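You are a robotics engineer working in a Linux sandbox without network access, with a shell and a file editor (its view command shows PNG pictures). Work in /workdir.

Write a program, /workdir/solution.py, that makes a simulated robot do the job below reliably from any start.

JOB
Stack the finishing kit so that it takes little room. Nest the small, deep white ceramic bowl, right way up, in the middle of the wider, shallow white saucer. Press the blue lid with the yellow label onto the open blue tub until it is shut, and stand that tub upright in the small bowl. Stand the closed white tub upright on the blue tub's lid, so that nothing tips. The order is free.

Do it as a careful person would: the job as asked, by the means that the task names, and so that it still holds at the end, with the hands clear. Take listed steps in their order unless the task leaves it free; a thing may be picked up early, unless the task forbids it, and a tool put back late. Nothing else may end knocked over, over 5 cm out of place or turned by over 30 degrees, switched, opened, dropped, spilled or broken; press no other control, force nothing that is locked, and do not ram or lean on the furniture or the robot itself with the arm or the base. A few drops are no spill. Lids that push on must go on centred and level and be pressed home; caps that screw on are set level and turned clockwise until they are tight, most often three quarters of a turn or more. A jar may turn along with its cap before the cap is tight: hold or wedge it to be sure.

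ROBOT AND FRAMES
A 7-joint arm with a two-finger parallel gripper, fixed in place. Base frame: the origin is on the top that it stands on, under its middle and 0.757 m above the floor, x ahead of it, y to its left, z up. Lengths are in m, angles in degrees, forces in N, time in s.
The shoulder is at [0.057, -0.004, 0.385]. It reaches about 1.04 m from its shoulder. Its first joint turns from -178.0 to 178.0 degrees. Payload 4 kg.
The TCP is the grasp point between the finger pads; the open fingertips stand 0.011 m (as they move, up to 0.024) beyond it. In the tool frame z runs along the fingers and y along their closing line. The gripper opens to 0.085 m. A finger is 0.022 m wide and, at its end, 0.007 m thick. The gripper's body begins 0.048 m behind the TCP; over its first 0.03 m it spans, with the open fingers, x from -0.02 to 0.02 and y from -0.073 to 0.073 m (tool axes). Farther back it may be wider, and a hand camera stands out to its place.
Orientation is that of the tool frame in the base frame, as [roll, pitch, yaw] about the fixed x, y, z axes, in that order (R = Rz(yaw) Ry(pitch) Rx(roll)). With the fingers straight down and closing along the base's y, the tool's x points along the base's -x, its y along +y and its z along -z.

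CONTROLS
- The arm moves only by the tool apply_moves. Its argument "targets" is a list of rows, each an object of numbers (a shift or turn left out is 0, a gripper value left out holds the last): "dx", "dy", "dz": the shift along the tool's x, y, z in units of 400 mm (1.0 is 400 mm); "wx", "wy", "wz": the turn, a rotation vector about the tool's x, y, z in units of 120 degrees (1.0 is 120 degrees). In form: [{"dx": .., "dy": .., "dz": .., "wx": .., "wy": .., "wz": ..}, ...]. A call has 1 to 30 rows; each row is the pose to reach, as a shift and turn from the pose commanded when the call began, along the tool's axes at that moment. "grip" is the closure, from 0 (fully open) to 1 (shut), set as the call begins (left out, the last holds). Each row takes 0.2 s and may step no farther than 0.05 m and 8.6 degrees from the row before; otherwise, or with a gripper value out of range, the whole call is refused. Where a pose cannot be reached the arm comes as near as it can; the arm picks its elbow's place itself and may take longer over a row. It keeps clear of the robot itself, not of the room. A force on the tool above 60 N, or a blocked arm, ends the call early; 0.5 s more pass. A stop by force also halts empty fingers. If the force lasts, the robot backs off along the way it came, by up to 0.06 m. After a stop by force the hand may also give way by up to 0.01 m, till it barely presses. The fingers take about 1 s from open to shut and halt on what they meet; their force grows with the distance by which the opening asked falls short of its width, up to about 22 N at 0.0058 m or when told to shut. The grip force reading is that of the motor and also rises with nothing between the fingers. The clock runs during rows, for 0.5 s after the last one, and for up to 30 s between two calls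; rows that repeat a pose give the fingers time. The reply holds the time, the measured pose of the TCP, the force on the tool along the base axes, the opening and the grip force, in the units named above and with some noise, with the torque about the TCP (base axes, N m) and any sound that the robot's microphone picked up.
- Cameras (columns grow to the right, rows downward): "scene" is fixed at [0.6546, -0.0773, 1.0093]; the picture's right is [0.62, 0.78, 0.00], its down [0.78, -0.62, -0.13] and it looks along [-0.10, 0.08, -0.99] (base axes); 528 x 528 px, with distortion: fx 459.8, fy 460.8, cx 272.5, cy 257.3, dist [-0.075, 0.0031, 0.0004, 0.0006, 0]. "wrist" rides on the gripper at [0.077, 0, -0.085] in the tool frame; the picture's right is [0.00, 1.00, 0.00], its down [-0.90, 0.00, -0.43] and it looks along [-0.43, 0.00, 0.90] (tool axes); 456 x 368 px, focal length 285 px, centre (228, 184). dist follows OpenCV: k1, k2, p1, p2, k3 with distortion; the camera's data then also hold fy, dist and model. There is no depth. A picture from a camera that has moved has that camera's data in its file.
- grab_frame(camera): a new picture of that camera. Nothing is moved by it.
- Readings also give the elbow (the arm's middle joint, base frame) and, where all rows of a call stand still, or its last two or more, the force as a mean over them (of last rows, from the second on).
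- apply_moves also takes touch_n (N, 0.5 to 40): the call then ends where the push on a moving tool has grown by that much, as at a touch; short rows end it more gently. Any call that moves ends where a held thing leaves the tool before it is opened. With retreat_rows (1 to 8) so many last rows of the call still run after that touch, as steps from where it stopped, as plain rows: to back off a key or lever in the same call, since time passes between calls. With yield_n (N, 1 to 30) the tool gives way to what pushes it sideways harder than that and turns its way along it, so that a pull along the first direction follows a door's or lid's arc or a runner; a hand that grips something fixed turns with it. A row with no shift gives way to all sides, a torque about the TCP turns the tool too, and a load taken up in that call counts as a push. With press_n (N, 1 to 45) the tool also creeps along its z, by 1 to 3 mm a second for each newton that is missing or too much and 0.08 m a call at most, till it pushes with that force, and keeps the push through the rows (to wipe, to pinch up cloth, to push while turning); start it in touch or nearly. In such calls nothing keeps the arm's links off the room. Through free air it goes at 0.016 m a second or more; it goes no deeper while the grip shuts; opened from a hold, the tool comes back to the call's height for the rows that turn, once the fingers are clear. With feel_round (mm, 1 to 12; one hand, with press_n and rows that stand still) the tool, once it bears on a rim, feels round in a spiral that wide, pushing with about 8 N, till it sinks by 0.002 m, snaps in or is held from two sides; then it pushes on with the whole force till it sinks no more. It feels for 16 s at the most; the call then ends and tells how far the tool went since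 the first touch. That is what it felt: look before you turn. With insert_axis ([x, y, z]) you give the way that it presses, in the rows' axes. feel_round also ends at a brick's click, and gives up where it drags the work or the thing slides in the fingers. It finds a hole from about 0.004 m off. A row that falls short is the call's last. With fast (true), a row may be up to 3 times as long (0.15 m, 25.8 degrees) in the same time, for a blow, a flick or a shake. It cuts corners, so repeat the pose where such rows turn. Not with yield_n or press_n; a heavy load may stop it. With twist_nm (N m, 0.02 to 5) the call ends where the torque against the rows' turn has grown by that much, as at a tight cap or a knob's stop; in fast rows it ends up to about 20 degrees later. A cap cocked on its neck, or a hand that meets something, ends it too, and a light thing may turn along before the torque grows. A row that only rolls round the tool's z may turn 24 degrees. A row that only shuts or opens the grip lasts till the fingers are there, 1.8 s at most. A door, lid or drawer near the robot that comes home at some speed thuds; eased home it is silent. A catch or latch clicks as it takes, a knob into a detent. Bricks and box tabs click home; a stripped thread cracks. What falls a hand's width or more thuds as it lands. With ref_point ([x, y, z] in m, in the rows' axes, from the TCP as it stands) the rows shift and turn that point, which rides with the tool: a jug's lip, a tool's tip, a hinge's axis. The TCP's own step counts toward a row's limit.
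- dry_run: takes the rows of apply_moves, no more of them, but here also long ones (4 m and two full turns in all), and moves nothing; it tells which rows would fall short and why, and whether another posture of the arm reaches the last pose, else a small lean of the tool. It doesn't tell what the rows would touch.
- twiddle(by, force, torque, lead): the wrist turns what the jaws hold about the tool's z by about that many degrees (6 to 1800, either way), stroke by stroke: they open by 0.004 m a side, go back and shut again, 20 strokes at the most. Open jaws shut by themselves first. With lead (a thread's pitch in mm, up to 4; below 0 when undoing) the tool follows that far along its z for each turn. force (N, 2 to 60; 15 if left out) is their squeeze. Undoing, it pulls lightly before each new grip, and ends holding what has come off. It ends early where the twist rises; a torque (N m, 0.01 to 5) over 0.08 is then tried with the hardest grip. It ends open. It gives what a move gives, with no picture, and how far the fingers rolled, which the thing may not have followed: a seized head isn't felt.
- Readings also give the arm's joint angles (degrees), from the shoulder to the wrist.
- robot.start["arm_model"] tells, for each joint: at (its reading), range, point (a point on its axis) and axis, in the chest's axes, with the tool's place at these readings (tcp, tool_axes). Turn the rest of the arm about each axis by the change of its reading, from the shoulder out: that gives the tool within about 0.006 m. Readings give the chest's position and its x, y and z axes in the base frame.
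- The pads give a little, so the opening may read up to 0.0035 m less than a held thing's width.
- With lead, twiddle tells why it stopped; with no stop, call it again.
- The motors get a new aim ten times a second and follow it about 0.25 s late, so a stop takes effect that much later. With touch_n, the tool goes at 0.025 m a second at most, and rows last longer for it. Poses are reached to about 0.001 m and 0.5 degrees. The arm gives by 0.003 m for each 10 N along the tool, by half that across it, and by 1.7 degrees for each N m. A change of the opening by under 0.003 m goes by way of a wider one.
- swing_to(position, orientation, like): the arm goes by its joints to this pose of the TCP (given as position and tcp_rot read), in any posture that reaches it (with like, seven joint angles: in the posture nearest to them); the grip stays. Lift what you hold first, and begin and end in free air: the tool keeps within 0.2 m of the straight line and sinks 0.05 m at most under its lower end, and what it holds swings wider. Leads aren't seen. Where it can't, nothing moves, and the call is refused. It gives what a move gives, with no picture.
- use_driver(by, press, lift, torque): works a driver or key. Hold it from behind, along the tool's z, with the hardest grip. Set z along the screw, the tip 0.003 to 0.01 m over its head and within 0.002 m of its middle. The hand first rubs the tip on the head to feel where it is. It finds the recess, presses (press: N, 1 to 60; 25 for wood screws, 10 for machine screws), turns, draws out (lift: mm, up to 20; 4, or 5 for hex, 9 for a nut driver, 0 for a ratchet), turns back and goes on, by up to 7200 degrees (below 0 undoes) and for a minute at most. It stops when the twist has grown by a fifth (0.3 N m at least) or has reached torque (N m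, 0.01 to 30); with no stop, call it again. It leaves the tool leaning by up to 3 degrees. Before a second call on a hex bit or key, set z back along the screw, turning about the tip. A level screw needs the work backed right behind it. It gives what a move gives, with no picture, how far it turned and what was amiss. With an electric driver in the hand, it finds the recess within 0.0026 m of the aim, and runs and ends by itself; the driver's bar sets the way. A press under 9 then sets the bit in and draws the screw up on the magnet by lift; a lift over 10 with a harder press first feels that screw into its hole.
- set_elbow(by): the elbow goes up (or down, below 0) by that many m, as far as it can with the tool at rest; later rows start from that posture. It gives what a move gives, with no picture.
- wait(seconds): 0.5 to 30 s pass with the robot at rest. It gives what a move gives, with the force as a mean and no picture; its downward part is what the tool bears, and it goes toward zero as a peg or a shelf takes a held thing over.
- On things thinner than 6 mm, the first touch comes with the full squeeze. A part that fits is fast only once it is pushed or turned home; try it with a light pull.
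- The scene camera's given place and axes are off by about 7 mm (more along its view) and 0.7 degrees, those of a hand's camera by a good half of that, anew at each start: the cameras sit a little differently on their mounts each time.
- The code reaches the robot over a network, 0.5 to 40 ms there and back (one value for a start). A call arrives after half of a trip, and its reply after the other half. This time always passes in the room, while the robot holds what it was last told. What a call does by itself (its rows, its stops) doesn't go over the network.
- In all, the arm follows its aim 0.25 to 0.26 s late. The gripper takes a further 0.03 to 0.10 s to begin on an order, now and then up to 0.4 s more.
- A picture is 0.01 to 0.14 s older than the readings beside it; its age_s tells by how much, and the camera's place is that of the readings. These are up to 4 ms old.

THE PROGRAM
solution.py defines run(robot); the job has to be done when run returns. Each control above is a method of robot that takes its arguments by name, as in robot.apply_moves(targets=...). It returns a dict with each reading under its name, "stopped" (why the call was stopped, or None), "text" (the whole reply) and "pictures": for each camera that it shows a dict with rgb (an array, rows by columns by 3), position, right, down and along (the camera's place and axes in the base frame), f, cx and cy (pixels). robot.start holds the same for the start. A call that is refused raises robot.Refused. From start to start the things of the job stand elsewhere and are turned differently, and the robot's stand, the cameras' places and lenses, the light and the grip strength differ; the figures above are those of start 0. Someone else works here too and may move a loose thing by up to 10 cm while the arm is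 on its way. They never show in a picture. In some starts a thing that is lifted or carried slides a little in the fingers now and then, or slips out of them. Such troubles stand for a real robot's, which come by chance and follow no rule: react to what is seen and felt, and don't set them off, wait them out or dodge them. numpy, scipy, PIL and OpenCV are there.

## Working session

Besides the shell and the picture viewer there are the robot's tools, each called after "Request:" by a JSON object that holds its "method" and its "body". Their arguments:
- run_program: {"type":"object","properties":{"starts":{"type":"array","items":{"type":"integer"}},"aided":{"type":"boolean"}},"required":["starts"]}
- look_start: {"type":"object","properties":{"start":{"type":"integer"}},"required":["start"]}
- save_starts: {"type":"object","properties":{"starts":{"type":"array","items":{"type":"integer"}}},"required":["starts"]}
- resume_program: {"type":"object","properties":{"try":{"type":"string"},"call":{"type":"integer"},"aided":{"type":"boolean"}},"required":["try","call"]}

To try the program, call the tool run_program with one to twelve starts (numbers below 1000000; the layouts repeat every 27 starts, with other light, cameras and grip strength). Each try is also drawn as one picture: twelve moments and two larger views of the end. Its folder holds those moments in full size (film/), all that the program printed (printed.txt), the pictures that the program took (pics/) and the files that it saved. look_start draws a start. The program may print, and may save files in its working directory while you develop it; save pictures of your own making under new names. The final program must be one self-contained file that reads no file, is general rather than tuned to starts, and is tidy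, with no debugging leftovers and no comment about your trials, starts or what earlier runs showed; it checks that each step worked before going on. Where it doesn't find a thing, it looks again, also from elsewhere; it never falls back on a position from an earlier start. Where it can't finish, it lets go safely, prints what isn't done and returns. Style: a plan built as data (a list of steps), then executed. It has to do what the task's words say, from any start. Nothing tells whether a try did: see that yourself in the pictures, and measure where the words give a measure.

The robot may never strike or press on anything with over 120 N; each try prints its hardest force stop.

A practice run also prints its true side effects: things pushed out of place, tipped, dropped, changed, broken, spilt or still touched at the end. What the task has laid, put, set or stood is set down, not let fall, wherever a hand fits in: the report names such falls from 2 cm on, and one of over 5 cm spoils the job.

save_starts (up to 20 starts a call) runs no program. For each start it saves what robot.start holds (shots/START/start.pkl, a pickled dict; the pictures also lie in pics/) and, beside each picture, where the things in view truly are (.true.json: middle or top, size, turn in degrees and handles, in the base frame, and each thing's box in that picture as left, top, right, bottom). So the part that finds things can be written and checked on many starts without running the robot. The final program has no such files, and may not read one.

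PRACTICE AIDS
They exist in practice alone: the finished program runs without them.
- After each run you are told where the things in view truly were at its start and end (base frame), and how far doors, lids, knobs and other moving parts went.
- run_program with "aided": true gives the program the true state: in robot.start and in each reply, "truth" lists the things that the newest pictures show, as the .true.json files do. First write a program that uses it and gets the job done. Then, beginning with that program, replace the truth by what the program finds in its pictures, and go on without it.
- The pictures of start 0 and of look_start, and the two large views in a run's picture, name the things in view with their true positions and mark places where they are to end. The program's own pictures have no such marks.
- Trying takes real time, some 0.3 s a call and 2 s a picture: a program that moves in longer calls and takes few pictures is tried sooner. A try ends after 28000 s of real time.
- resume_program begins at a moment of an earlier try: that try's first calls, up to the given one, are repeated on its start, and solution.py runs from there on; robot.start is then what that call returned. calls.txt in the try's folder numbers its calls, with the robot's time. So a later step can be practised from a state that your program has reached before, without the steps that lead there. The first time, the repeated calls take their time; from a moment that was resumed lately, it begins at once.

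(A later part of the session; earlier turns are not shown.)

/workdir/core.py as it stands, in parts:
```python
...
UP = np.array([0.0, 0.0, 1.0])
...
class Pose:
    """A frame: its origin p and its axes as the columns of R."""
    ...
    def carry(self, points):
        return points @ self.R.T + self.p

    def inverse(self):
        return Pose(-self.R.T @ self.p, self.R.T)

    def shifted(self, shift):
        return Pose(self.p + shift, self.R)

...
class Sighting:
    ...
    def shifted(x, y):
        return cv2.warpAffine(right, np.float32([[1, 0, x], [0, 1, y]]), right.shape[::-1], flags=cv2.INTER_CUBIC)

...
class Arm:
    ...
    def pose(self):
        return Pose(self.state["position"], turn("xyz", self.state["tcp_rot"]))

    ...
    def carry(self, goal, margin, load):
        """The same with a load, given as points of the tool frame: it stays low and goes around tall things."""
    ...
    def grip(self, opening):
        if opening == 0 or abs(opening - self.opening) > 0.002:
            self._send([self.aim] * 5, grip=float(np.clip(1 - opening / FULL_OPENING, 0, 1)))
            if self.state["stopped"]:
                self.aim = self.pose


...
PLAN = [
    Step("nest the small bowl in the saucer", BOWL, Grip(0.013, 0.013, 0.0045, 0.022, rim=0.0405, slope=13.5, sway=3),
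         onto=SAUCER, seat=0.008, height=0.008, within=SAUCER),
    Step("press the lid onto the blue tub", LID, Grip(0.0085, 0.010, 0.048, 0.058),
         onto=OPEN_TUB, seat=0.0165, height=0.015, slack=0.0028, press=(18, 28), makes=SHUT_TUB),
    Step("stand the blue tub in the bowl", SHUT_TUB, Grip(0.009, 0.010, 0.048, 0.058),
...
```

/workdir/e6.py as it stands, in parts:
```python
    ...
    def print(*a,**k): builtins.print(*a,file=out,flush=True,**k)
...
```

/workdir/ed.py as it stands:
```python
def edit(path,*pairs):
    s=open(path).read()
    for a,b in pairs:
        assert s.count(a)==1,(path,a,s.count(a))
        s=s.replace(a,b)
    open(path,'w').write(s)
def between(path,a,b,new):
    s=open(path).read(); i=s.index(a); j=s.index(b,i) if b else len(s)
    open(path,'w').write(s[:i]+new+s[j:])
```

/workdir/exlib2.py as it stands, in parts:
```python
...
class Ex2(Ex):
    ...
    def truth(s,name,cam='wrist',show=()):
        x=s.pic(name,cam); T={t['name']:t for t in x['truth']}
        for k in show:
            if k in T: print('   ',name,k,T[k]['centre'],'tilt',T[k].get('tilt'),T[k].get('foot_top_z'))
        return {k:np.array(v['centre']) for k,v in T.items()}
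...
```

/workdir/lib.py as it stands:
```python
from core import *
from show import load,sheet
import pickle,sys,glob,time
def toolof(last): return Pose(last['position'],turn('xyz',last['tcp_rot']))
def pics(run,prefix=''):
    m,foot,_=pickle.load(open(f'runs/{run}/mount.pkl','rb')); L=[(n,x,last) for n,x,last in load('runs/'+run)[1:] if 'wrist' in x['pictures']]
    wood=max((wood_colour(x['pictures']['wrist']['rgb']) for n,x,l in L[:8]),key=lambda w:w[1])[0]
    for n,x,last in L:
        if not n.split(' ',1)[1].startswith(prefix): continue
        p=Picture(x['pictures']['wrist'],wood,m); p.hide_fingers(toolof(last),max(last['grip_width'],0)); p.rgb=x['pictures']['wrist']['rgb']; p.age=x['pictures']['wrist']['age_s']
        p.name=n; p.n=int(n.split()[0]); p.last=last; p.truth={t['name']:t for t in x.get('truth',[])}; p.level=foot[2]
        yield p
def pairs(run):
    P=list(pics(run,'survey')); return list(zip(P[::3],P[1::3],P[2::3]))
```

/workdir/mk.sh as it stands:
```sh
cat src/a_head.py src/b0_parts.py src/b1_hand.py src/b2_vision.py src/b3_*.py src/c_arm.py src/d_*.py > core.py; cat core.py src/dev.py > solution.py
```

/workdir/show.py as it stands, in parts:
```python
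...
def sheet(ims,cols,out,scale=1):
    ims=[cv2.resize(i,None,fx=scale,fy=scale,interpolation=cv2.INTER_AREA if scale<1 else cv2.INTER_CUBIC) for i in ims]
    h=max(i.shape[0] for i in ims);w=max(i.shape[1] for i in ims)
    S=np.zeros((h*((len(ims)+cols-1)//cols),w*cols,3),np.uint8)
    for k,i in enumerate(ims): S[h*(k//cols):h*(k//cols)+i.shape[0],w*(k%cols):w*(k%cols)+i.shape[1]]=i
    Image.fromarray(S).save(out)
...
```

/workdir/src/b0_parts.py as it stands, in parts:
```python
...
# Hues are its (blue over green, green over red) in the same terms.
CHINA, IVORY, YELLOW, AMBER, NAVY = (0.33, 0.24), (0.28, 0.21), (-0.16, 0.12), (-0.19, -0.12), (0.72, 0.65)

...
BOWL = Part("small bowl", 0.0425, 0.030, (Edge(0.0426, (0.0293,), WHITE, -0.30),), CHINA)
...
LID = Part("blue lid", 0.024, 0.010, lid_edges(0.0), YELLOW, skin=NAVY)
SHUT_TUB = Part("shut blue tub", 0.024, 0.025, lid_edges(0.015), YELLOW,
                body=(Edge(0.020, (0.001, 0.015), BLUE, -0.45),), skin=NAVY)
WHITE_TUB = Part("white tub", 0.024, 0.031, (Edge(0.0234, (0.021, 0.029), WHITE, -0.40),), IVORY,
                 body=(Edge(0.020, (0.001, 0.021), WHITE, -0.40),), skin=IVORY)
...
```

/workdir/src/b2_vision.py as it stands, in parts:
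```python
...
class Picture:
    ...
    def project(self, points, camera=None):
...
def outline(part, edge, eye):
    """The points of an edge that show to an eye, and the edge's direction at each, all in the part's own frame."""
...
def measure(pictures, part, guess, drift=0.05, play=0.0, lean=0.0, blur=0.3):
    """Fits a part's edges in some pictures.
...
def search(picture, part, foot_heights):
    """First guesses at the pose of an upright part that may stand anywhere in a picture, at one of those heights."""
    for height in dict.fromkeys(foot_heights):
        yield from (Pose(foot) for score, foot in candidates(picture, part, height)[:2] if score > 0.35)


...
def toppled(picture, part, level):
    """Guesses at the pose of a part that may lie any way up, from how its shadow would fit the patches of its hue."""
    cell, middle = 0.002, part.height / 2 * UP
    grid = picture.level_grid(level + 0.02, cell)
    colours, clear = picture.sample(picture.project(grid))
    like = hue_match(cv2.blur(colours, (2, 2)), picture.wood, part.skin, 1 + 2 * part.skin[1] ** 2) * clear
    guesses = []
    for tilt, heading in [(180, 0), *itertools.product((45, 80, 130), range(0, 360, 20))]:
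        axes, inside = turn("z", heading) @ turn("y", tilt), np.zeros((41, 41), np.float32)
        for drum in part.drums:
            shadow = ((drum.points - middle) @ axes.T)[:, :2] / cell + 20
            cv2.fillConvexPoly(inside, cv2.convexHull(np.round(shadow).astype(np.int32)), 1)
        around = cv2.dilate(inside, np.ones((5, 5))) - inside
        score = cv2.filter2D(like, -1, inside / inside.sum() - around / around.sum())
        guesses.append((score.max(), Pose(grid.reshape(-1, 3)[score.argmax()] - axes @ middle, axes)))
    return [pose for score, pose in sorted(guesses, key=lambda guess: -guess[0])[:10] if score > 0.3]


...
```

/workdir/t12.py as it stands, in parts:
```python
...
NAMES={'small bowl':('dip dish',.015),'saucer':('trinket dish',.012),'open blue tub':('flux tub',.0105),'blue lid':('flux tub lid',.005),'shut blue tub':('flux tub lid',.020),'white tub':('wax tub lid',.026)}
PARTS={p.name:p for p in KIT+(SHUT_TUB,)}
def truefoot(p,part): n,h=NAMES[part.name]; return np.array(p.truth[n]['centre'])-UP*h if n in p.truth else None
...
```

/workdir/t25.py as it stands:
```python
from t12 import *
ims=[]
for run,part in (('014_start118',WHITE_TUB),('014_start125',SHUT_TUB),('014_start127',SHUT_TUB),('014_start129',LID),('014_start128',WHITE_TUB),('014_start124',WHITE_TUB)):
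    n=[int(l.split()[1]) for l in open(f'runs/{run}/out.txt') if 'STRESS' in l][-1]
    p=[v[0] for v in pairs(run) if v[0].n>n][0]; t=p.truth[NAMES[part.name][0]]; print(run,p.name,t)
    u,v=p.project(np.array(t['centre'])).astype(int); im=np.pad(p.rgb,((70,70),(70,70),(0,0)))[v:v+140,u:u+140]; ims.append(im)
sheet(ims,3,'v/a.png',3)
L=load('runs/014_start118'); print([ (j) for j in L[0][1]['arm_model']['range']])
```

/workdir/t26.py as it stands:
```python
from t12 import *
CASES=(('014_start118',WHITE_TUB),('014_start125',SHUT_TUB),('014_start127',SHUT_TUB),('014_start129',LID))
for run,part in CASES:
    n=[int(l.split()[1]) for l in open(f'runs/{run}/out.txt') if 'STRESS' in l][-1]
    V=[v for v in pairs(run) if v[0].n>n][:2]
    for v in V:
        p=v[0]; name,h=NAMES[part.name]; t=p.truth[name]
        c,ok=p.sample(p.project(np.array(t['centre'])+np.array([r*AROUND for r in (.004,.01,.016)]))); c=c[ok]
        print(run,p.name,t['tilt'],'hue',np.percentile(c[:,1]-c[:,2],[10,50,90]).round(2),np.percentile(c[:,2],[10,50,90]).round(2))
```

```bash
cd /workdir && export OMP_NUM_THREADS=1 OPENBLAS_NUM_THREADS=1 && cat t12.py && python3 t26.py && python3 t25.py && cat t24.py
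```

```text
from lib import *
NAMES={'small bowl':('dip dish',.015),'saucer':('trinket dish',.012),'open blue tub':('flux tub',.0105),'blue lid':('flux tub lid',.005),'shut blue tub':('flux tub lid',.020),'white tub':('wax tub lid',.026)}
PARTS={p.name:p for p in KIT+(SHUT_TUB,)}
def truefoot(p,part): n,h=NAMES[part.name]; return np.array(p.truth[n]['centre'])-UP*h if n in p.truth else None
if __name__=='__main__':
 for run in sys.argv[1:]:
  for a,b in pairs(run)[:16]:
    part=PARTS[a.name.split(' ',2)[2]]; T=truefoot(b,part)
    X=stereo_points(a,b,a.level); z=X[:,2]-a.level; h,e=np.histogram(z,np.arange(-.0305,.03,.001))
    print(a.name,'mode %.0f'%(e[h.argmax()]*1000+.5),'tall',(z>.09).sum(),*[((measure([a,b],part,Pose(T),play=.004,lean=1.5,blur=bl).pose.p-T)*1000).round(1) for bl in (0,.3)])
014_start118 159 survey white tub 77 hue [-0.03  0.32  0.51] [-0.04  0.34  0.36]
014_start118 168 survey white tub 77 hue [-0.02  0.35  0.51] [-0.03  0.34  0.36]
014_start125 152 survey shut blue tub 53 hue [-0.15 -0.09  0.75] [0.09 0.11 0.55]
014_start125 158 survey shut blue tub 53 hue [-0.16 -0.05  0.73] [0.09 0.11 0.55]
014_start127 152 survey shut blue tub 180 hue [0.67 0.69 0.7 ] [0.48 0.5  0.51]
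014_start127 161 survey shut blue tub 180 hue [0.67 0.69 0.7 ] [0.48 0.49 0.51]
014_start129 108 survey blue lid 180 hue [0.64 0.7  0.71] [0.44 0.49 0.51]
014_start129 117 survey blue lid 180 hue [0.65 0.69 0.71] [0.44 0.49 0.5 ]
014_start118 159 survey white tub {'name': 'wax tub lid', 'centre': [0.579, -0.042, 0.024], 'size': [0.048, 0.048, 0.01], 'yaw': 51.0, 'tilt': 77, 'foot_top_z': [-0.005, 0.053]}
014_start125 152 survey shut blue tub {'name': 'flux tub lid', 'centre': [0.661, -0.013, 0.042], 'size': [0.048, 0.048, 0.01], 'yaw': -59.0, 'tilt': 53, 'foot_top_z': [0.012, 0.071]}
014_start127 152 survey shut blue tub {'name': 'flux tub lid', 'centre': [0.534, 0.107, 0.005], 'size': [0.048, 0.048, 0.01], 'yaw': 95.0, 'tilt': 180, 'foot_top_z': [0.0, 0.01]}
014_start129 108 survey blue lid {'name': 'flux tub lid', 'centre': [0.776, 0.151, 0.005], 'size': [0.048, 0.048, 0.01], 'yaw': -147.0, 'tilt': 180, 'foot_top_z': [0.0, 0.01]}
014_start128 221 survey white tub {'name': 'wax tub lid', 'centre': [0.676, -0.073, 0.067], 'size': [0.048, 0.048, 0.01], 'yaw': 30.0, 'tilt': 0, 'foot_top_z': [0.062, 0.072]}
014_start124 226 survey white tub {'name': 'wax tub lid', 'centre': [0.549, -0.055, 0.026], 'size': [0.048, 0.048, 0.01], 'yaw': -6.0, 'tilt': 0, 'foot_top_z': [0.022, 0.031]}
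[[-175.0, 175.0], [-126.0, 126.0], [-175.0, 175.0], [2.0, 145.0], [-175.0, 175.0], [-117.0, 117.0], [-175.0, 175.0]]
import re,glob,numpy as np,sys
for f in sorted(glob.glob('runs/0[0-9][0-9]*/trace.txt')):
    if f<'runs/010': continue
    L=open(f).read().split('\n'); grip=None; part=''
    for i,l in enumerate(L):
        m=re.search(r'GRIP (.*) lean (\d+)',l)
        if m: part=m[1]+' lean '+m[2]
        m=re.match(r'(\d+) apply t([\d.]+) (\[.*?\])',l)
        if not m: continue
        if "'grip': 1.0" in l: grip=(float(m[2]),np.array(eval(m[3])))
        if 'held thing left' in l:
            p=np.array(eval(m[3])); print(f[5:-10],m[1],part,'dt %.1f'%(float(m[2])-grip[0]),'moved %.0f'%(np.linalg.norm((p-grip[1])[:2])*1000),'up %.0f'%((p-grip[1])[2]*1000),re.search(r'row \d+',l)[0])
```

View /workdir/v/a.png

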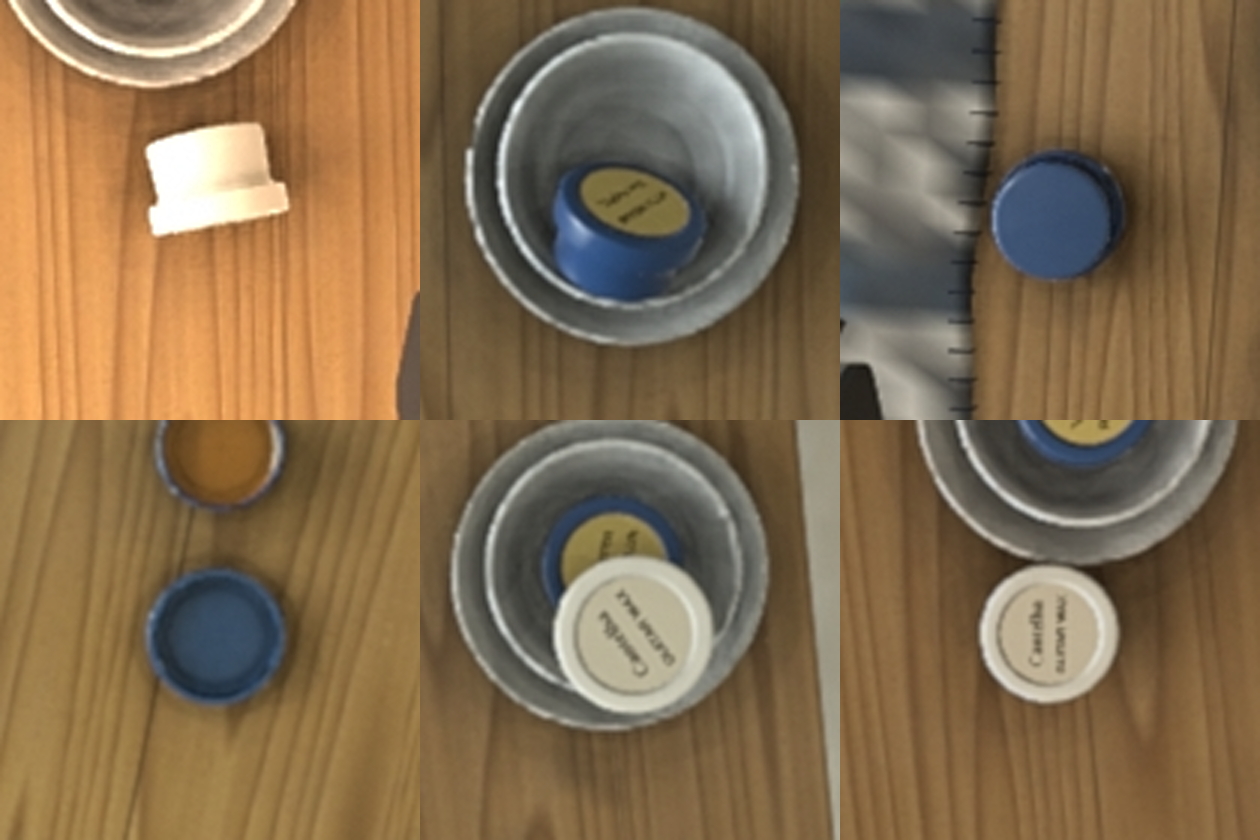

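```bash
cd /workdir && export OMP_NUM_THREADS=1 OPENBLAS_NUM_THREADS=1 && python3 - <<'E'
from ed import *
edit('src/b0_parts.py',("(0.72, 0.65)","(0.70, 0.50)"))
edit('src/b2_vision.py',("part.skin, 1 + 2 * part.skin[1] ** 2)","part.skin, latitude=1.8)"))
E
sh mk.sh; cat > t27.py <<'E'
from t12 import *
CASES=(('014_start118',WHITE_TUB),('014_start125',SHUT_TUB),('014_start127',SHUT_TUB),('014_start129',LID))
ims=[]
for run,part in CASES:
    n=[int(l.split()[1]) for l in open(f'runs/{run}/out.txt') if 'STRESS' in l][-1]
    for V in [v for v in pairs(run) if v[0].n>n][:2]:
        p=V[0]; name,h=NAMES[part.name]; t=p.truth[name]; t0=time.time()
        G=toppled(p,part,p.level); print(run,p.name,t['tilt'],len(G),'%.1fs'%(time.time()-t0))
        best=None
        for g in G:
            s=measure(V,part,g,play=.01,lean=12)
            low=min(s.pose.carry(d.points)[:,2].min() for d in part.drums)-p.level
            print('   g %3.0f -> tilt %3.0f sup %.2f view %.2f err %s low %.0f'%(g.tilt,s.pose.tilt,s.support,s.in_view,((s.pose.carry(h*UP)-t['centre'])*1000).round(1),low*1000))
            if best is None or s.support>best.support: best=s
        print('  %.1fs'%(time.time()-t0))
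        u,v=p.project(np.array(t['centre'])).astype(int); im=np.pad(p.rgb,((50,50),(50,50),(0,0)))[v:v+100,u:u+100]
        im=cv2.resize(im,None,fx=3,fy=3,interpolation=cv2.INTER_CUBIC)
        if best:
          for e in part.edges+part.body:
            pts,_=outline(part,e,best.pose.inverse().carry(p.camera.p))
            for x,y in (p.project(best.pose.carry(pts))-[u-50,v-50]+.5)*3: cv2.circle(im,(int(x),int(y)),1,(255,0,0),-1)
        ims.append(im)
sheet(ims,4,'v/a.png',1)
E
python3 t27.py
```

```text
014_start118 159 survey white tub 77 10 0.8s
   g  80 -> tilt  73 sup 1.00 view 1.00 err [ 1.4 -1.2  3.2] low 1
   g  80 -> tilt  73 sup 1.00 view 1.00 err [ 1.4 -1.2  3.3] low 1
   g  80 -> tilt  86 sup 0.47 view 1.00 err [ 23.1   0.5 -11.6] low -11
   g  80 -> tilt  85 sup 0.48 view 1.00 err [ 22.9   0.7 -12.8] low -13
   g 130 -> tilt 114 sup 0.32 view 1.00 err [  5.2   4.6 -14. ] low -13
   g 130 -> tilt 131 sup 0.36 view 1.00 err [  5.   -7.7 -39.2] low -35
   g  45 -> tilt  51 sup 0.39 view 1.00 err [ 7.5 -7.8 -5.6] low -13
   g  45 -> tilt  59 sup 0.34 view 1.00 err [ 5.6  6.5 -3. ] low -9
   g  45 -> tilt  55 sup 0.36 view 1.00 err [ 7.3 -8.7 -4.5] low -11
   g 130 -> tilt 110 sup 0.38 view 1.00 err [  6.6  -7.8 -16.9] low -16
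  8.0s
014_start118 168 survey white tub 77 10 1.0s
   g  80 -> tilt  74 sup 0.97 view 1.00 err [ 1.7 -1.7  4.6] low 2
   g 130 -> tilt 139 sup 0.47 view 1.00 err [  6.    3.2 -52.6] low -46
   g 130 -> tilt 140 sup 0.46 view 1.00 err [  7.2  -7.3 -48.1] low -41
   g  80 -> tilt  74 sup 0.97 view 1.00 err [ 1.7 -1.7  4.6] low 2
   g  45 -> tilt  59 sup 0.41 view 1.00 err [ 8.1 -8.8 -3.2] low -9
   g  45 -> tilt  55 sup 0.47 view 1.00 err [  6.1   6.  -13. ] low -20
   g  45 -> tilt  55 sup 0.39 view 1.00 err [ 8.  -8.7 -6.7] low -13
   g  80 -> tilt  82 sup 0.58 view 1.00 err [23.1  0.7 -9.6] low -10
   g 130 -> tilt 134 sup 0.39 view 1.00 err [  7.5  -8.3 -42.4] low -37
   g  45 -> tilt  37 sup 0.26 view 0.45 err [-247.7 -127.3   -7.4] low -15
  8.4s
014_start125 152 survey shut blue tub 53 10 1.0s
   g  80 -> tilt  88 sup 0.30 view 1.00 err [ -6.6   4.4 -14.8] low 4
   g  80 -> tilt  69 sup 0.30 view 1.00 err [ -1.5   4.5 -12.9] low 4
   g  80 -> tilt  66 sup 0.36 view 1.00 err [-0.9  2.5 -3.4] low 13
   g  80 -> tilt  89 sup 0.22 view 1.00 err [-22.2  13.4 -36.5] low -18
   g  80 -> tilt  83 sup 0.19 view 1.00 err [ -4.4   4.9 -26.5] low -8
   g  80 -> tilt  84 sup 0.28 view 1.00 err [-22.9  10.2 -64.1] low -46
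   g  80 -> tilt  84 sup 0.15 view 1.00 err [-13.1  16.5  -4.6] low 14
   g  80 -> tilt  78 sup 0.20 view 1.00 err [-16.8  16.2 -18.5] low -0
   g  80 -> tilt  79 sup 0.17 view 1.00 err [-18.5   0.7 -13.6] low 5
   g  80 -> tilt  73 sup 0.20 view 1.00 err [-10.1  15.1  -3.3] low 14
  12.8s
014_start125 158 survey shut blue tub 53 10 1.4s
   g  80 -> tilt  70 sup 0.55 view 1.00 err [-1.7  3.2 -8.8] low 8
   g  80 -> tilt  92 sup 0.24 view 1.00 err [ -7.6   6.9 -18.5] low 0
   g  80 -> tilt  62 sup 0.50 view 1.00 err [ -1.3   2.6 -11.5] low 4
   g  80 -> tilt  88 sup 0.24 view 1.00 err [ -4.6   5.3 -28.1] low -9
   g  80 -> tilt 104 sup 0.37 view 1.00 err [-18.    9.3 -61.4] low -43
   g  80 -> tilt  92 sup 0.30 view 1.00 err [-22.3  11.3  -3.3] low 15
   g  80 -> tilt  89 sup 0.29 view 1.00 err [-21.   13.1 -38.1] low -19
   g  80 -> tilt  81 sup 0.27 view 1.00 err [-14.9  15.3 -12.5] low 6
   g  80 -> tilt  81 sup 0.15 view 1.00 err [-18.1   2.5 -25.6] low -7
   g  80 -> tilt  79 sup 0.22 view 1.00 err [-13.1  16.9 -10.8] low 8
  10.0s
014_start127 152 survey shut blue tub 180 10 0.8s
   g 130 -> tilt 173 sup 0.95 view 1.00 err [-0.1 -2.2  0.6] low -0
   g 130 -> tilt 150 sup 0.69 view 1.00 err [ 2.2 -2.4 -1.8] low -11
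   g 130 -> tilt 129 sup 0.72 view 1.00 err [1.8 1.7 1.2] low -14
   g 130 -> tilt 147 sup 0.77 view 1.00 err [-0.8  0.2 -0.4] low -10
   g 130 -> tilt 174 sup 0.97 view 1.00 err [ 0.  -2.3  0.5] low 0
   g 130 -> tilt 145 sup 0.83 view 1.00 err [-0.8  0.8 -2. ] low -13
   g 130 -> tilt 174 sup 0.96 view 1.00 err [-0.1 -2.3  0.3] low -0
   g 130 -> tilt 173 sup 0.96 view 1.00 err [-0.2 -2.2  0.3] low -0
   g 130 -> tilt 129 sup 0.69 view 1.00 err [-3.6 -3.2  1.1] low -14
   g 130 -> tilt 145 sup 0.83 view 1.00 err [-0.9  0.6 -1.4] low -12
  7.6s
014_start127 161 survey shut blue tub 180 10 1.0s
   g 130 -> tilt 167 sup 0.96 view 1.00 err [-1.2 -1.6 -4.9] low -8
   g 130 -> tilt 149 sup 0.96 view 1.00 err [-1.1  0.5 -3.3] low -13
   g 130 -> tilt 141 sup 0.82 view 1.00 err [ 2.8 -2.4 -2.4] low -14
   g 130 -> tilt 170 sup 0.96 view 1.00 err [-0.7 -1.7 -3.8] low -6
   g 130 -> tilt 150 sup 0.96 view 1.00 err [-1.   0.5 -3.3] low -13
   g 130 -> tilt 167 sup 0.99 view 1.00 err [-0.9 -1.8 -4.8] low -8
   g 130 -> tilt 133 sup 0.80 view 1.00 err [ 1.7  1.9 -2.5] low -16
   g 130 -> tilt 135 sup 0.83 view 1.00 err [ 2.8  0.3 -4.5] low -18
   g 130 -> tilt 149 sup 0.97 view 1.00 err [-1.1  0.6 -3.4] low -13
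   g 130 -> tilt 134 sup 0.80 view 1.00 err [-3.5 -3.  -2.7] low -16
  6.8s
014_start129 108 survey blue lid 180 10 0.8s
   g  45 -> tilt  13 sup 0.51 view 1.00 err [-1.2 -0.8  2.8] low -2
   g  45 -> tilt  13 sup 0.50 view 1.00 err [-0.8 -0.5  2.7] low -2
   g  45 -> tilt  30 sup 0.49 view 1.00 err [ 0.2 -0.8  2.7] low -8
   g  45 -> tilt  13 sup 0.50 view 1.00 err [-1.3 -0.9  2.8] low -2
   g  45 -> tilt  31 sup 0.50 view 1.00 err [ 0.2 -0.7  2.7] low -9
   g  45 -> tilt  18 sup 0.50 view 1.00 err [-0.5 -0.5  3. ] low -4
   g  45 -> tilt  13 sup 0.50 view 1.00 err [-1.1 -0.6  2.8] low -2
   g  45 -> tilt  15 sup 0.50 view 1.00 err [-0.5 -0.9  2.7] low -3
   g  45 -> tilt  13 sup 0.50 view 1.00 err [-1.2 -1.   3. ] low -2
   g  45 -> tilt  29 sup 0.49 view 1.00 err [ 0.1 -0.9  2.7] low -8
  6.2s
014_start129 117 survey blue lid 180 10 0.9s
   g  45 -> tilt  32 sup 0.48 view 1.00 err [ 0.3 -0.6  3.6] low -8
   g  45 -> tilt  19 sup 0.47 view 1.00 err [-0.2 -0.7  4.3] low -3
   g  45 -> tilt  20 sup 0.47 view 1.00 err [-1.3 -0.4  2.7] low -5
   g  45 -> tilt  19 sup 0.45 view 1.00 err [-1.1 -0.3  2. ] low -5
   g  45 -> tilt  32 sup 0.47 view 1.00 err [ 0.4 -0.4  4.3] low -7
   g  45 -> tilt  31 sup 0.48 view 1.00 err [ 0.3 -0.6  3.7] low -7
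   g 130 -> tilt 160 sup 0.93 view 1.00 err [-0.6 -0.6  0.6] low -5
   g  45 -> tilt  18 sup 0.48 view 1.00 err [-1.1 -0.6  3.4] low -3
   g  45 -> tilt  18 sup 0.48 view 1.00 err [-0.3 -0.7  3.7] low -3
   g  45 -> tilt  20 sup 0.47 view 1.00 err [-1.3 -0.5  2.5] low -5
  5.3s
```

View /workdir/v/a.png

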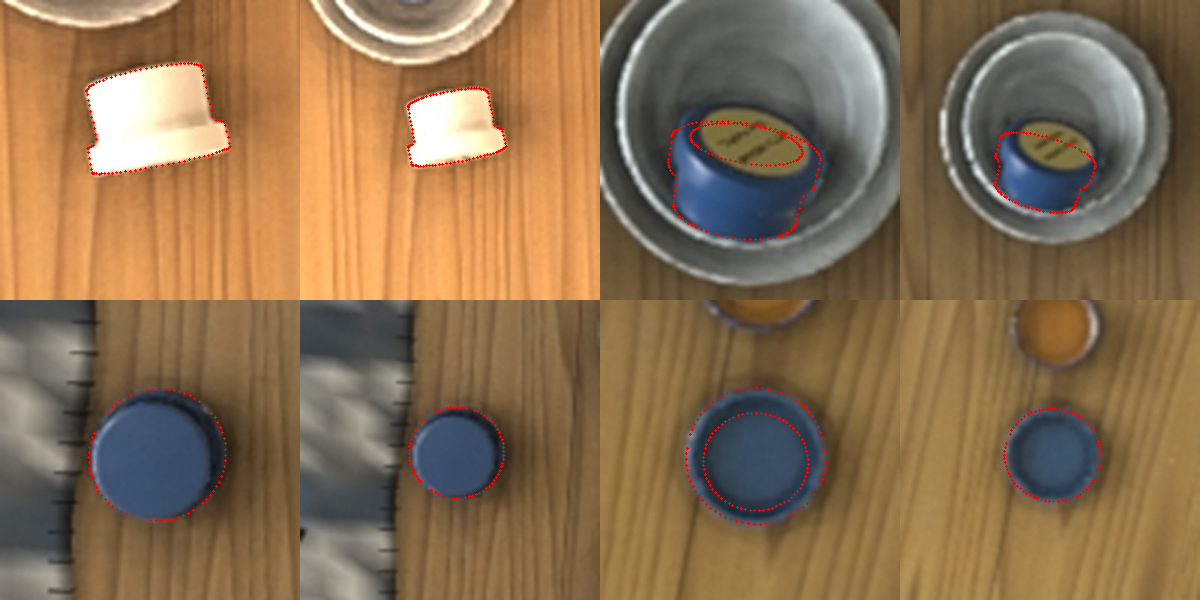

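```bash
cd /workdir && export OMP_NUM_THREADS=1 OPENBLAS_NUM_THREADS=1 && cat show.py; sed -n 1,200p runs/014_start124/trace.txt | grep -nE "^ *#? *(4[0-9]|5[0-6]) " | cut -c1-220; python3 t24.py; cat > t28.py <<'E'
from t12 import *
ims=[]
for run,n in (('014_start124',48),('013_start123',47)):
    P=list(pics(run)); i=[k for k,p in enumerate(P) if p.n==n][0]
    for p in P[i-1:i+1]: ims.append(p.rgb); print(p.name,p.truth.get('dip dish'),p.last['grip_width'],p.last['position'])
sheet(ims,2,'v/a.png',1)
E
python3 t28.py
```

```text
import pickle,sys,numpy as np,cv2
from PIL import Image
def sheet(ims,cols,out,scale=1):
    ims=[cv2.resize(i,None,fx=scale,fy=scale,interpolation=cv2.INTER_AREA if scale<1 else cv2.INTER_CUBIC) for i in ims]
    h=max(i.shape[0] for i in ims);w=max(i.shape[1] for i in ims)
    S=np.zeros((h*((len(ims)+cols-1)//cols),w*cols,3),np.uint8)
    for k,i in enumerate(ims): S[h*(k//cols):h*(k//cols)+i.shape[0],w*(k%cols):w*(k%cols)+i.shape[1]]=i
    Image.fromarray(S).save(out)
def load(run):
    L=[]
    with open(run+'/log.pkl','rb') as f:
        while True:
            try: L.append(pickle.load(f))
            except EOFError: return L
if __name__=='__main__':
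    L=load(sys.argv[1]); names=sys.argv[2:]; ims=[]; seen=set()
    for n,x,last in L[1:]:
        tag=n.split(' ',1)[1]
        if (tag in names and tag not in seen) or n.split(' ')[0] in names:
            seen.add(tag)
            i=list(x['pictures'].values())[0]['rgb'].copy(); cv2.putText(i,n,(5,15),0,.5,(255,0,0),1); ims.append(i)
    sheet(ims,min(3,len(ims)),'v/a.png')
55:40 apply t87.1 [0.9599, -0.0448, 0.0433] F [-0.6, 0.7, 0.9] w 0.0222 {'touch_n': 3} q [-5, 90, -35, 22, 60, 36, -13] 
56:41 pic wrist relook small bowl
57:   # 41 relook find_again small bowl [971.0, -87.8, 0.1] tilt 0.0 err [0.0, 1.2, 0.1] tt 0 [(0.82, 0.69), (0.82, 0.69)]
58:42 apply t89.2 [0.9599, -0.0447, 0.0434] F [0.3, 0.0, -0.9] w 0.0049 {'grip': 1.0} q [-5, 90, -35, 22, 60, 36, -13] 
59:43 pic wrist relook small bowl
60:   # 43 relook find_again small bowl [970.7, -86.3, 0.1] tilt 0.0 err [-0.3, 0.7, -0.9] tt 1 [(0.89, 0.61), (0.89, 0.61)]
61:44 apply t91.5 [0.9599, -0.045, 0.055] F [-0.2, 0.5, -0.7] w 0.0049  q [-5, 89, -35, 23, 59, 37, -13] 
62:45 apply t93.5 [0.9599, -0.0455, 0.0708] F [-0.1, -0.7, 0.0] w 0.0027  q [-6, 87, -35, 24, 59, 38, -13] 
63:46 apply t100.0 [0.5742, -0.0151, 0.0889] F [0.3, -0.7, -0.6] w 0.0027  q [1, 52, -12, 125, 135, 42, -143] 
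64:47 apply t101.4 [0.5711, -0.0175, 0.0874] F [0.4, -0.1, -1.2] w 0.0027  q [0, 53, -13, 125, 136, 43, -143] 
65:   # 47 CARRY z [71.5, 59.9, 58.2, 58.2, 58.2, 58.7, 58.8, 59.2, 59.6, 74.6, 84.1, 87.0, 90.3, 91.6] bend -116.9
66:48 pic wrist peek saucer
67:   # 48 w peek small bowl NONE [(0.88, 0.6), (0.17, 0.58), (0.2, 0.57), (0.1, 0.56), (0.07, 0.56), (0.27, 0.51), (0.26, 0.54)]
68:   # 48 PRINT Trying again: the small bowl has shifted in the fingers.
69:49 apply t109.9 [0.9575, -0.04, 0.072] F [0.3, 0.4, -0.3] w 0.0027  q [-5, 86, -33, 27, 59, 37, -15] 
70:50 apply t112.0 [0.9601, -0.0444, 0.0717] F [0.2, 0.2, -1.6] w 0.0027  q [-5, 87, -33, 25, 58, 37, -13] 
71:   # 50 CARRY z [87.2, 90.9, 87.2, 85.6, 82.7, 59.8, 59.4, 59.4, 58.9, 58.9, 58.4, 58.3, 58.4, 72.3] bend 116.9
72:51 apply t114.7 [0.9603, -0.0446, 0.0508] F [0.1, -0.7, -0.5] w 0.0027 {'touch_n': 2} q [-5, 89, -33, 23, 58, 36, -13] ['stopped in row 11: the force on the tool changed by as much as was asked; the commanded pose now
73:52 apply t116.5 [0.9601, -0.0448, 0.0516] F [-0.1, 0.5, -0.1] w 0.018 {'grip': 0.79} q [-5, 89, -33, 23, 58, 36, -12] 
74:53 apply t119.6 [0.9602, -0.0446, 0.1121] F [0.2, 0.3, 0.2] w 0.018  q [-6, 83, -33, 27, 56, 39, -12] 
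75:54 apply t121.8 [0.9094, -0.0555, 0.2136] F [-0.5, 0.1, 0.5] w 0.018  q [-12, 71, -39, 32, 45, 53, -16] 
76:55 apply t124.1 [0.9094, -0.0555, 0.2135] F [-0.8, 0.7, -0.1] w 0.0852 {'grip': 0.0} q [-12, 71, -39, 32, 45, 53, -16] 
77:56 pic wrist survey small bowl
011_start18 54 small bowl lean 63 dt 4.4 moved 1 up 56 row 8
011_start18 91 small bowl lean 60 dt 4.8 moved 1 up 80 row 9
011_start18 381 small bowl lean 63 dt 8.6 moved 200 up 226 row 13
011_start2 40 small bowl lean 36 dt 5.8 moved 105 up 37 row 9
011_start2 127 shut blue tub lean 6 dt 4.3 moved 1 up 30 row 5
012_start18 156 white tub lean 6 dt 6.7 moved 140 up 20 row 12
012_start7 144 shut blue tub lean 30 dt 7.4 moved 157 up 26 row 14
013_start112 45 small bowl lean 54 dt 6.0 moved 138 up 14 row 13
013_start113 45 small bowl lean 42 dt 5.2 moved 104 up 15 row 12
013_start118 84 blue lid lean 3 dt 9.2 moved 1 up 38 row 8
013_start123 48 small bowl lean 30 dt 11.9 moved 89 up 39 row 11
014_start124 150 shut blue tub lean 0 dt 8.0 moved 183 up 20 row 15
014_start128 46 small bowl lean 33 dt 7.3 moved 204 up 32 row 16
43 relook small bowl {'name': 'dip dish', 'centre': [0.971, -0.087, 0.016], 'size': [0.085, 0.083, 0.03], 'yaw': 67.0, 'tilt': 1, 'foot_top_z': [-0.001, 0.032]} 0.0049 [0.9599, -0.0447, 0.0434]
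48 peek saucer {'name': 'dip dish', 'centre': [0.568, -0.061, 0.049], 'size': [0.085, 0.083, 0.03], 'yaw': 46.0, 'tilt': 6, 'foot_top_z': [0.028, 0.069]} 0.0027 [0.5711, -0.0175, 0.0874]
43 pick small bowl {'name': 'dip dish', 'centre': [0.866, -0.127, 0.012], 'size': [0.085, 0.083, 0.03], 'yaw': 26.0, 'tilt': 0, 'foot_top_z': [-0.003, 0.028]} 0.0039 [0.8571, -0.0847, 0.0403]
47 peek saucer {'name': 'dip dish', 'centre': [0.709, -0.287, 0.039], 'size': [0.085, 0.083, 0.03], 'yaw': 2.0, 'tilt': 8, 'foot_top_z': [0.017, 0.061]} 0.0028 [0.7205, -0.2453, 0.0821]
```

View /workdir/v/a.png

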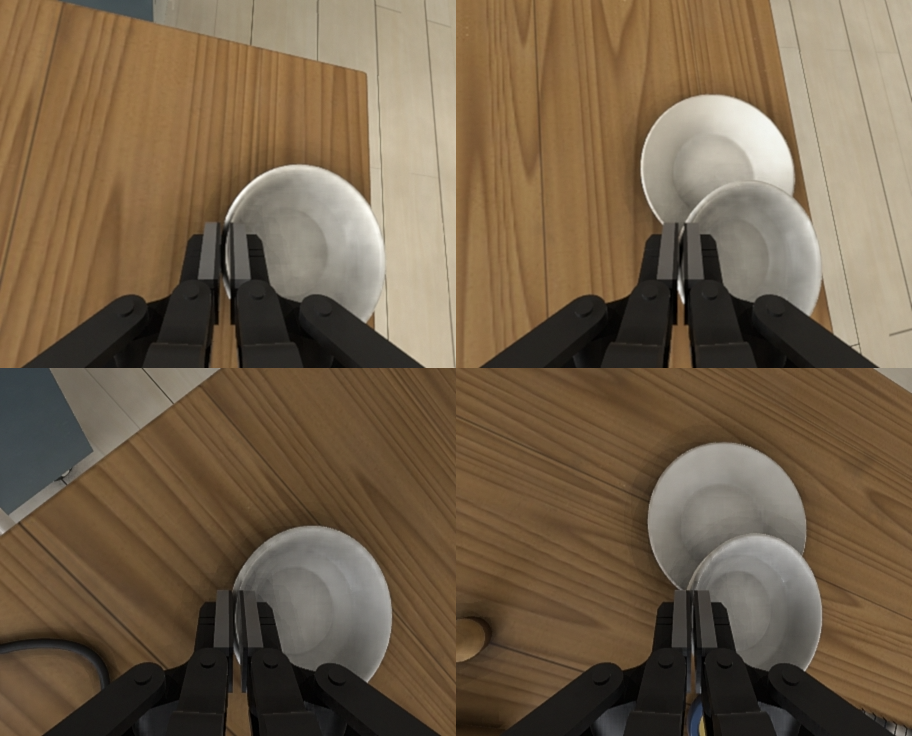

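```bash
cd /workdir && export OMP_NUM_THREADS=1 OPENBLAS_NUM_THREADS=1 && cat > t28.py <<'E'
from t12 import *
for run,n in (('014_start124',48),('013_start123',47)):
    P=list(pics(run)); i=[k for k,p in enumerate(P) if p.n==n][0]; a,b=P[i-1:i+1]
    ta,tb=toolof(a.last),toolof(b.last)
    o=measure([a],BOWL,Pose(truefoot(a,BOWL))).pose
    exp=tb@ta.inverse()@o; T=np.array(b.truth['dip dish']['centre'])
    d=T-exp.carry(.015*UP); print(run,'moved',(d*1000).round(1),'tool',(tb.R.T@d*1000).round(1))
    gs=[exp.shifted(-s*UP) for s in np.arange(0,.016,.003)]+list(search(b,BOWL,exp.p[2]-np.array([0,.008,.016])))
    for kw in (PLAN[0].grip.slippage,dict(drift=.005,play=.006,lean=6,blur=0),dict(drift=.05,play=.006,lean=6,blur=0)):
      print(kw)
      for g in gs:
        s=measure([b],BOWL,g,**kw); print('   sup %.2f view %.2f tilt %.0f'%(s.support,s.in_view,s.pose.tilt),((s.pose.carry(.015*UP)-T)*1000).round(1))
E
python3 t28.py
```

```text
014_start124 moved [ -5.4  -1.1 -11. ] tool [-10.7  -0.9   5.9]
{'drift': 0.0009, 'play': 0.004, 'lean': 3, 'blur': 0}
   sup 0.14 view 0.58 tilt 0 [ 4.9  1.2 10.3]
   sup 0.19 view 0.58 tilt 3 [ 5.4 -0.1 10.3]
   sup 0.10 view 0.56 tilt 0 [ 4.9  1.4 -0.2]
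   sup 0.08 view 0.53 tilt 0 [ 4.9  1.3 -0.5]
   sup 0.34 view 0.53 tilt 2 [ 3.9  2.  -4.5]
   sup 0.26 view 0.53 tilt 1 [ 4.5  1.5 -5.4]
   sup 0.59 view 0.81 tilt 7 [43.  13.3 11.5]
   sup 0.77 view 0.86 tilt 0 [47.9 11.   0.8]
   sup 0.77 view 0.86 tilt 2 [49.  10.2 -1.4]
   sup 0.64 view 0.54 tilt 3 [-0.6 -0.6 -5. ]
{'drift': 0.005, 'play': 0.006, 'lean': 6, 'blur': 0}
   sup 0.28 view 0.54 tilt 4 [ 1.3 -0.1  9.1]
   sup 0.26 view 0.60 tilt 6 [ 5.2 -0.6 10.4]
   sup 0.10 view 0.56 tilt 3 [5.6 2.3 2.1]
   sup 0.44 view 0.54 tilt 7 [2.3 5.  3.6]
   sup 0.36 view 0.54 tilt 6 [2.8 2.8 0.2]
   sup 0.50 view 0.56 tilt 8 [0.6 1.7 0.2]
   sup 0.74 view 0.86 tilt 0 [48.1 10.9  0.3]
   sup 0.77 view 0.86 tilt 1 [48.8 10.4 -0.9]
   sup 0.77 view 0.86 tilt 2 [49.  10.2 -1.4]
   sup 0.64 view 0.50 tilt 6 [-0.5  0.2 -3.2]
{'drift': 0.05, 'play': 0.006, 'lean': 6, 'blur': 0}
   sup 0.31 view 0.54 tilt 4 [1.3 0.  9.2]
   sup 0.24 view 0.57 tilt 1 [ 2.5 -2.   7.4]
   sup 0.10 view 0.56 tilt 1 [6.9 5.9 6.5]
   sup 0.44 view 0.54 tilt 7 [2.2 7.1 6.3]
   sup 0.45 view 0.53 tilt 7 [1.9 5.3 4.2]
   sup 0.53 view 0.56 tilt 10 [1.1 0.8 0.4]
   sup 0.77 view 0.86 tilt 0 [48.4 10.6 -0.2]
   sup 0.77 view 0.86 tilt 1 [48.8 10.4 -1. ]
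   sup 0.77 view 0.86 tilt 2 [48.9 10.2 -1.3]
   sup 0.65 view 0.51 tilt 6 [-0.5  0.2 -3.2]
013_start123 moved [ -1.3   1.9 -14.9] tool [-8.8 -4.6 11.3]
{'drift': 0.0009, 'play': 0.004, 'lean': 3, 'blur': 0}
   sup 0.28 view 0.56 tilt 5 [ 0.5 -0.3 13.8]
   sup 0.33 view 0.54 tilt 4 [-0.  -0.5  9.6]
   sup 0.33 view 0.54 tilt 4 [ 0.  -0.9  7. ]
   sup 0.41 view 0.54 tilt 3 [-0.3 -1.2  3.6]
   sup 0.97 view 0.56 tilt 5 [-0.4 -2.  -2.9]
   sup 0.95 view 0.56 tilt 5 [-0.4 -2.1 -3.2]
   sup 0.57 view 0.88 tilt 7 [44.8  0.4 15.9]
   sup 0.73 view 0.51 tilt 9 [ 3.5 10.3 13.7]
   sup 0.78 view 0.89 tilt 1 [48.3 -5.2  4.5]
   sup 1.00 view 0.53 tilt 9 [0.9 3.9 6.3]
   sup 0.87 view 0.53 tilt 4 [-0.9 -1.5 -2.8]
   sup 0.79 view 0.88 tilt 3 [48.9 -6.4  2.1]
{'drift': 0.005, 'play': 0.006, 'lean': 6, 'blur': 0}
   sup 0.34 view 0.57 tilt 12 [ 3.4  0.1 15.8]
   sup 0.36 view 0.54 tilt 3 [-1.2  0.  10.5]
   sup 0.45 view 0.56 tilt 3 [-1.9 -0.2  6.3]
   sup 0.40 view 0.56 tilt 3 [-1.9 -0.7  5.7]
   sup 1.00 view 0.53 tilt 7 [0.4 1.2 2.3]
   sup 1.00 view 0.53 tilt 7 [0.2 0.5 1.1]
   sup 0.63 view 0.86 tilt 4 [46.5 -1.1 10.7]
   sup 1.00 view 0.51 tilt 10 [1.5 5.6 9.1]
   sup 0.78 view 0.89 tilt 1 [48.3 -5.2  4.4]
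   sup 1.00 view 0.53 tilt 9 [0.9 3.3 5.4]
   sup 1.00 view 0.53 tilt 7 [0.2 0.5 1.2]
   sup 0.78 view 0.89 tilt 1 [48.4 -5.4  4.1]
{'drift': 0.05, 'play': 0.006, 'lean': 6, 'blur': 0}
   sup 0.31 view 0.54 tilt 10 [ 3.2  1.2 17.3]
   sup 0.40 view 0.56 tilt 3 [-1.1  1.7 10.3]
   sup 0.38 view 0.56 tilt 6 [-2.1  0.7 10.3]
   sup 0.45 view 0.56 tilt 5 [-2.4 -0.6  6.2]
   sup 1.00 view 0.53 tilt 8 [0.6 2.3 3.9]
   sup 1.00 view 0.53 tilt 8 [0.5 1.6 2.9]
   sup 0.63 view 0.88 tilt 5 [46.5 -1.  10.7]
   sup 1.00 view 0.51 tilt 9 [1.1 4.3 7.1]
   sup 0.78 view 0.89 tilt 1 [48.3 -5.3  4.3]
   sup 1.00 view 0.53 tilt 8 [0.8 3.  5. ]
   sup 1.00 view 0.53 tilt 7 [0.4 1.4 2.6]
   sup 0.78 view 0.89 tilt 1 [48.4 -5.3  4.2]
```

```bash
cd /workdir && export OMP_NUM_THREADS=1 OPENBLAS_NUM_THREADS=1 && cat > t29.py <<'E'
from t12 import *
import re,collections
E=collections.defaultdict(list)
for run in sorted(glob.glob('runs/014_*')):
    run=run[5:]
    try: P=list(pics(run))
    except FileNotFoundError: continue
    old={}
    for l in open(f'runs/{run}/out.txt'):
        m=re.match(r' +# (\d+) relook find_again (.*?) \[.*err (\[.*?\]) tt (\d+) .*\((.*?), .*?\)\]',l)
        if m: old[int(m[1])]=(m[2],np.array(eval(m[3])),int(m[4]),float(m[5]))
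    for p in P:
        if p.n in old and old[p.n][2]<2:
            part=PARTS[old[p.n][0]]; T=truefoot(p,part)
            g=Pose([T[0],T[1],T[2]+old[p.n][1][2]/1000]); s=measure([p],part,g)
            E[part.name].append(np.r_[old[p.n][1][:2],(s.pose.p-T)[:2]*1000,old[p.n][3],s.support])
for k,v in E.items():
    v=np.array(v); print(k,len(v),'rms old',np.sqrt((v[:,:2]**2).mean(0)).round(2),'new',np.sqrt((v[:,2:4]**2).mean(0)).round(2),'support',v[:,4:].mean(0).round(2),v[:,4:].min(0).round(2))
E
python3 t29.py
```

```text
small bowl 34 rms old [0.56 0.97] new [0.56 0.97] support [0.92 0.92] [0.7  0.68]
blue lid 36 rms old [0.67 1.09] new [0.68 1.09] support [0.96 0.96] [0.89 0.86]
shut blue tub 24 rms old [0.71 1.41] new [0.72 1.42] support [0.92 0.96] [0.81 0.91]
white tub 16 rms old [0.54 0.99] new [0.55 0.99] support [0.92 0.96] [0.78 0.85]
```

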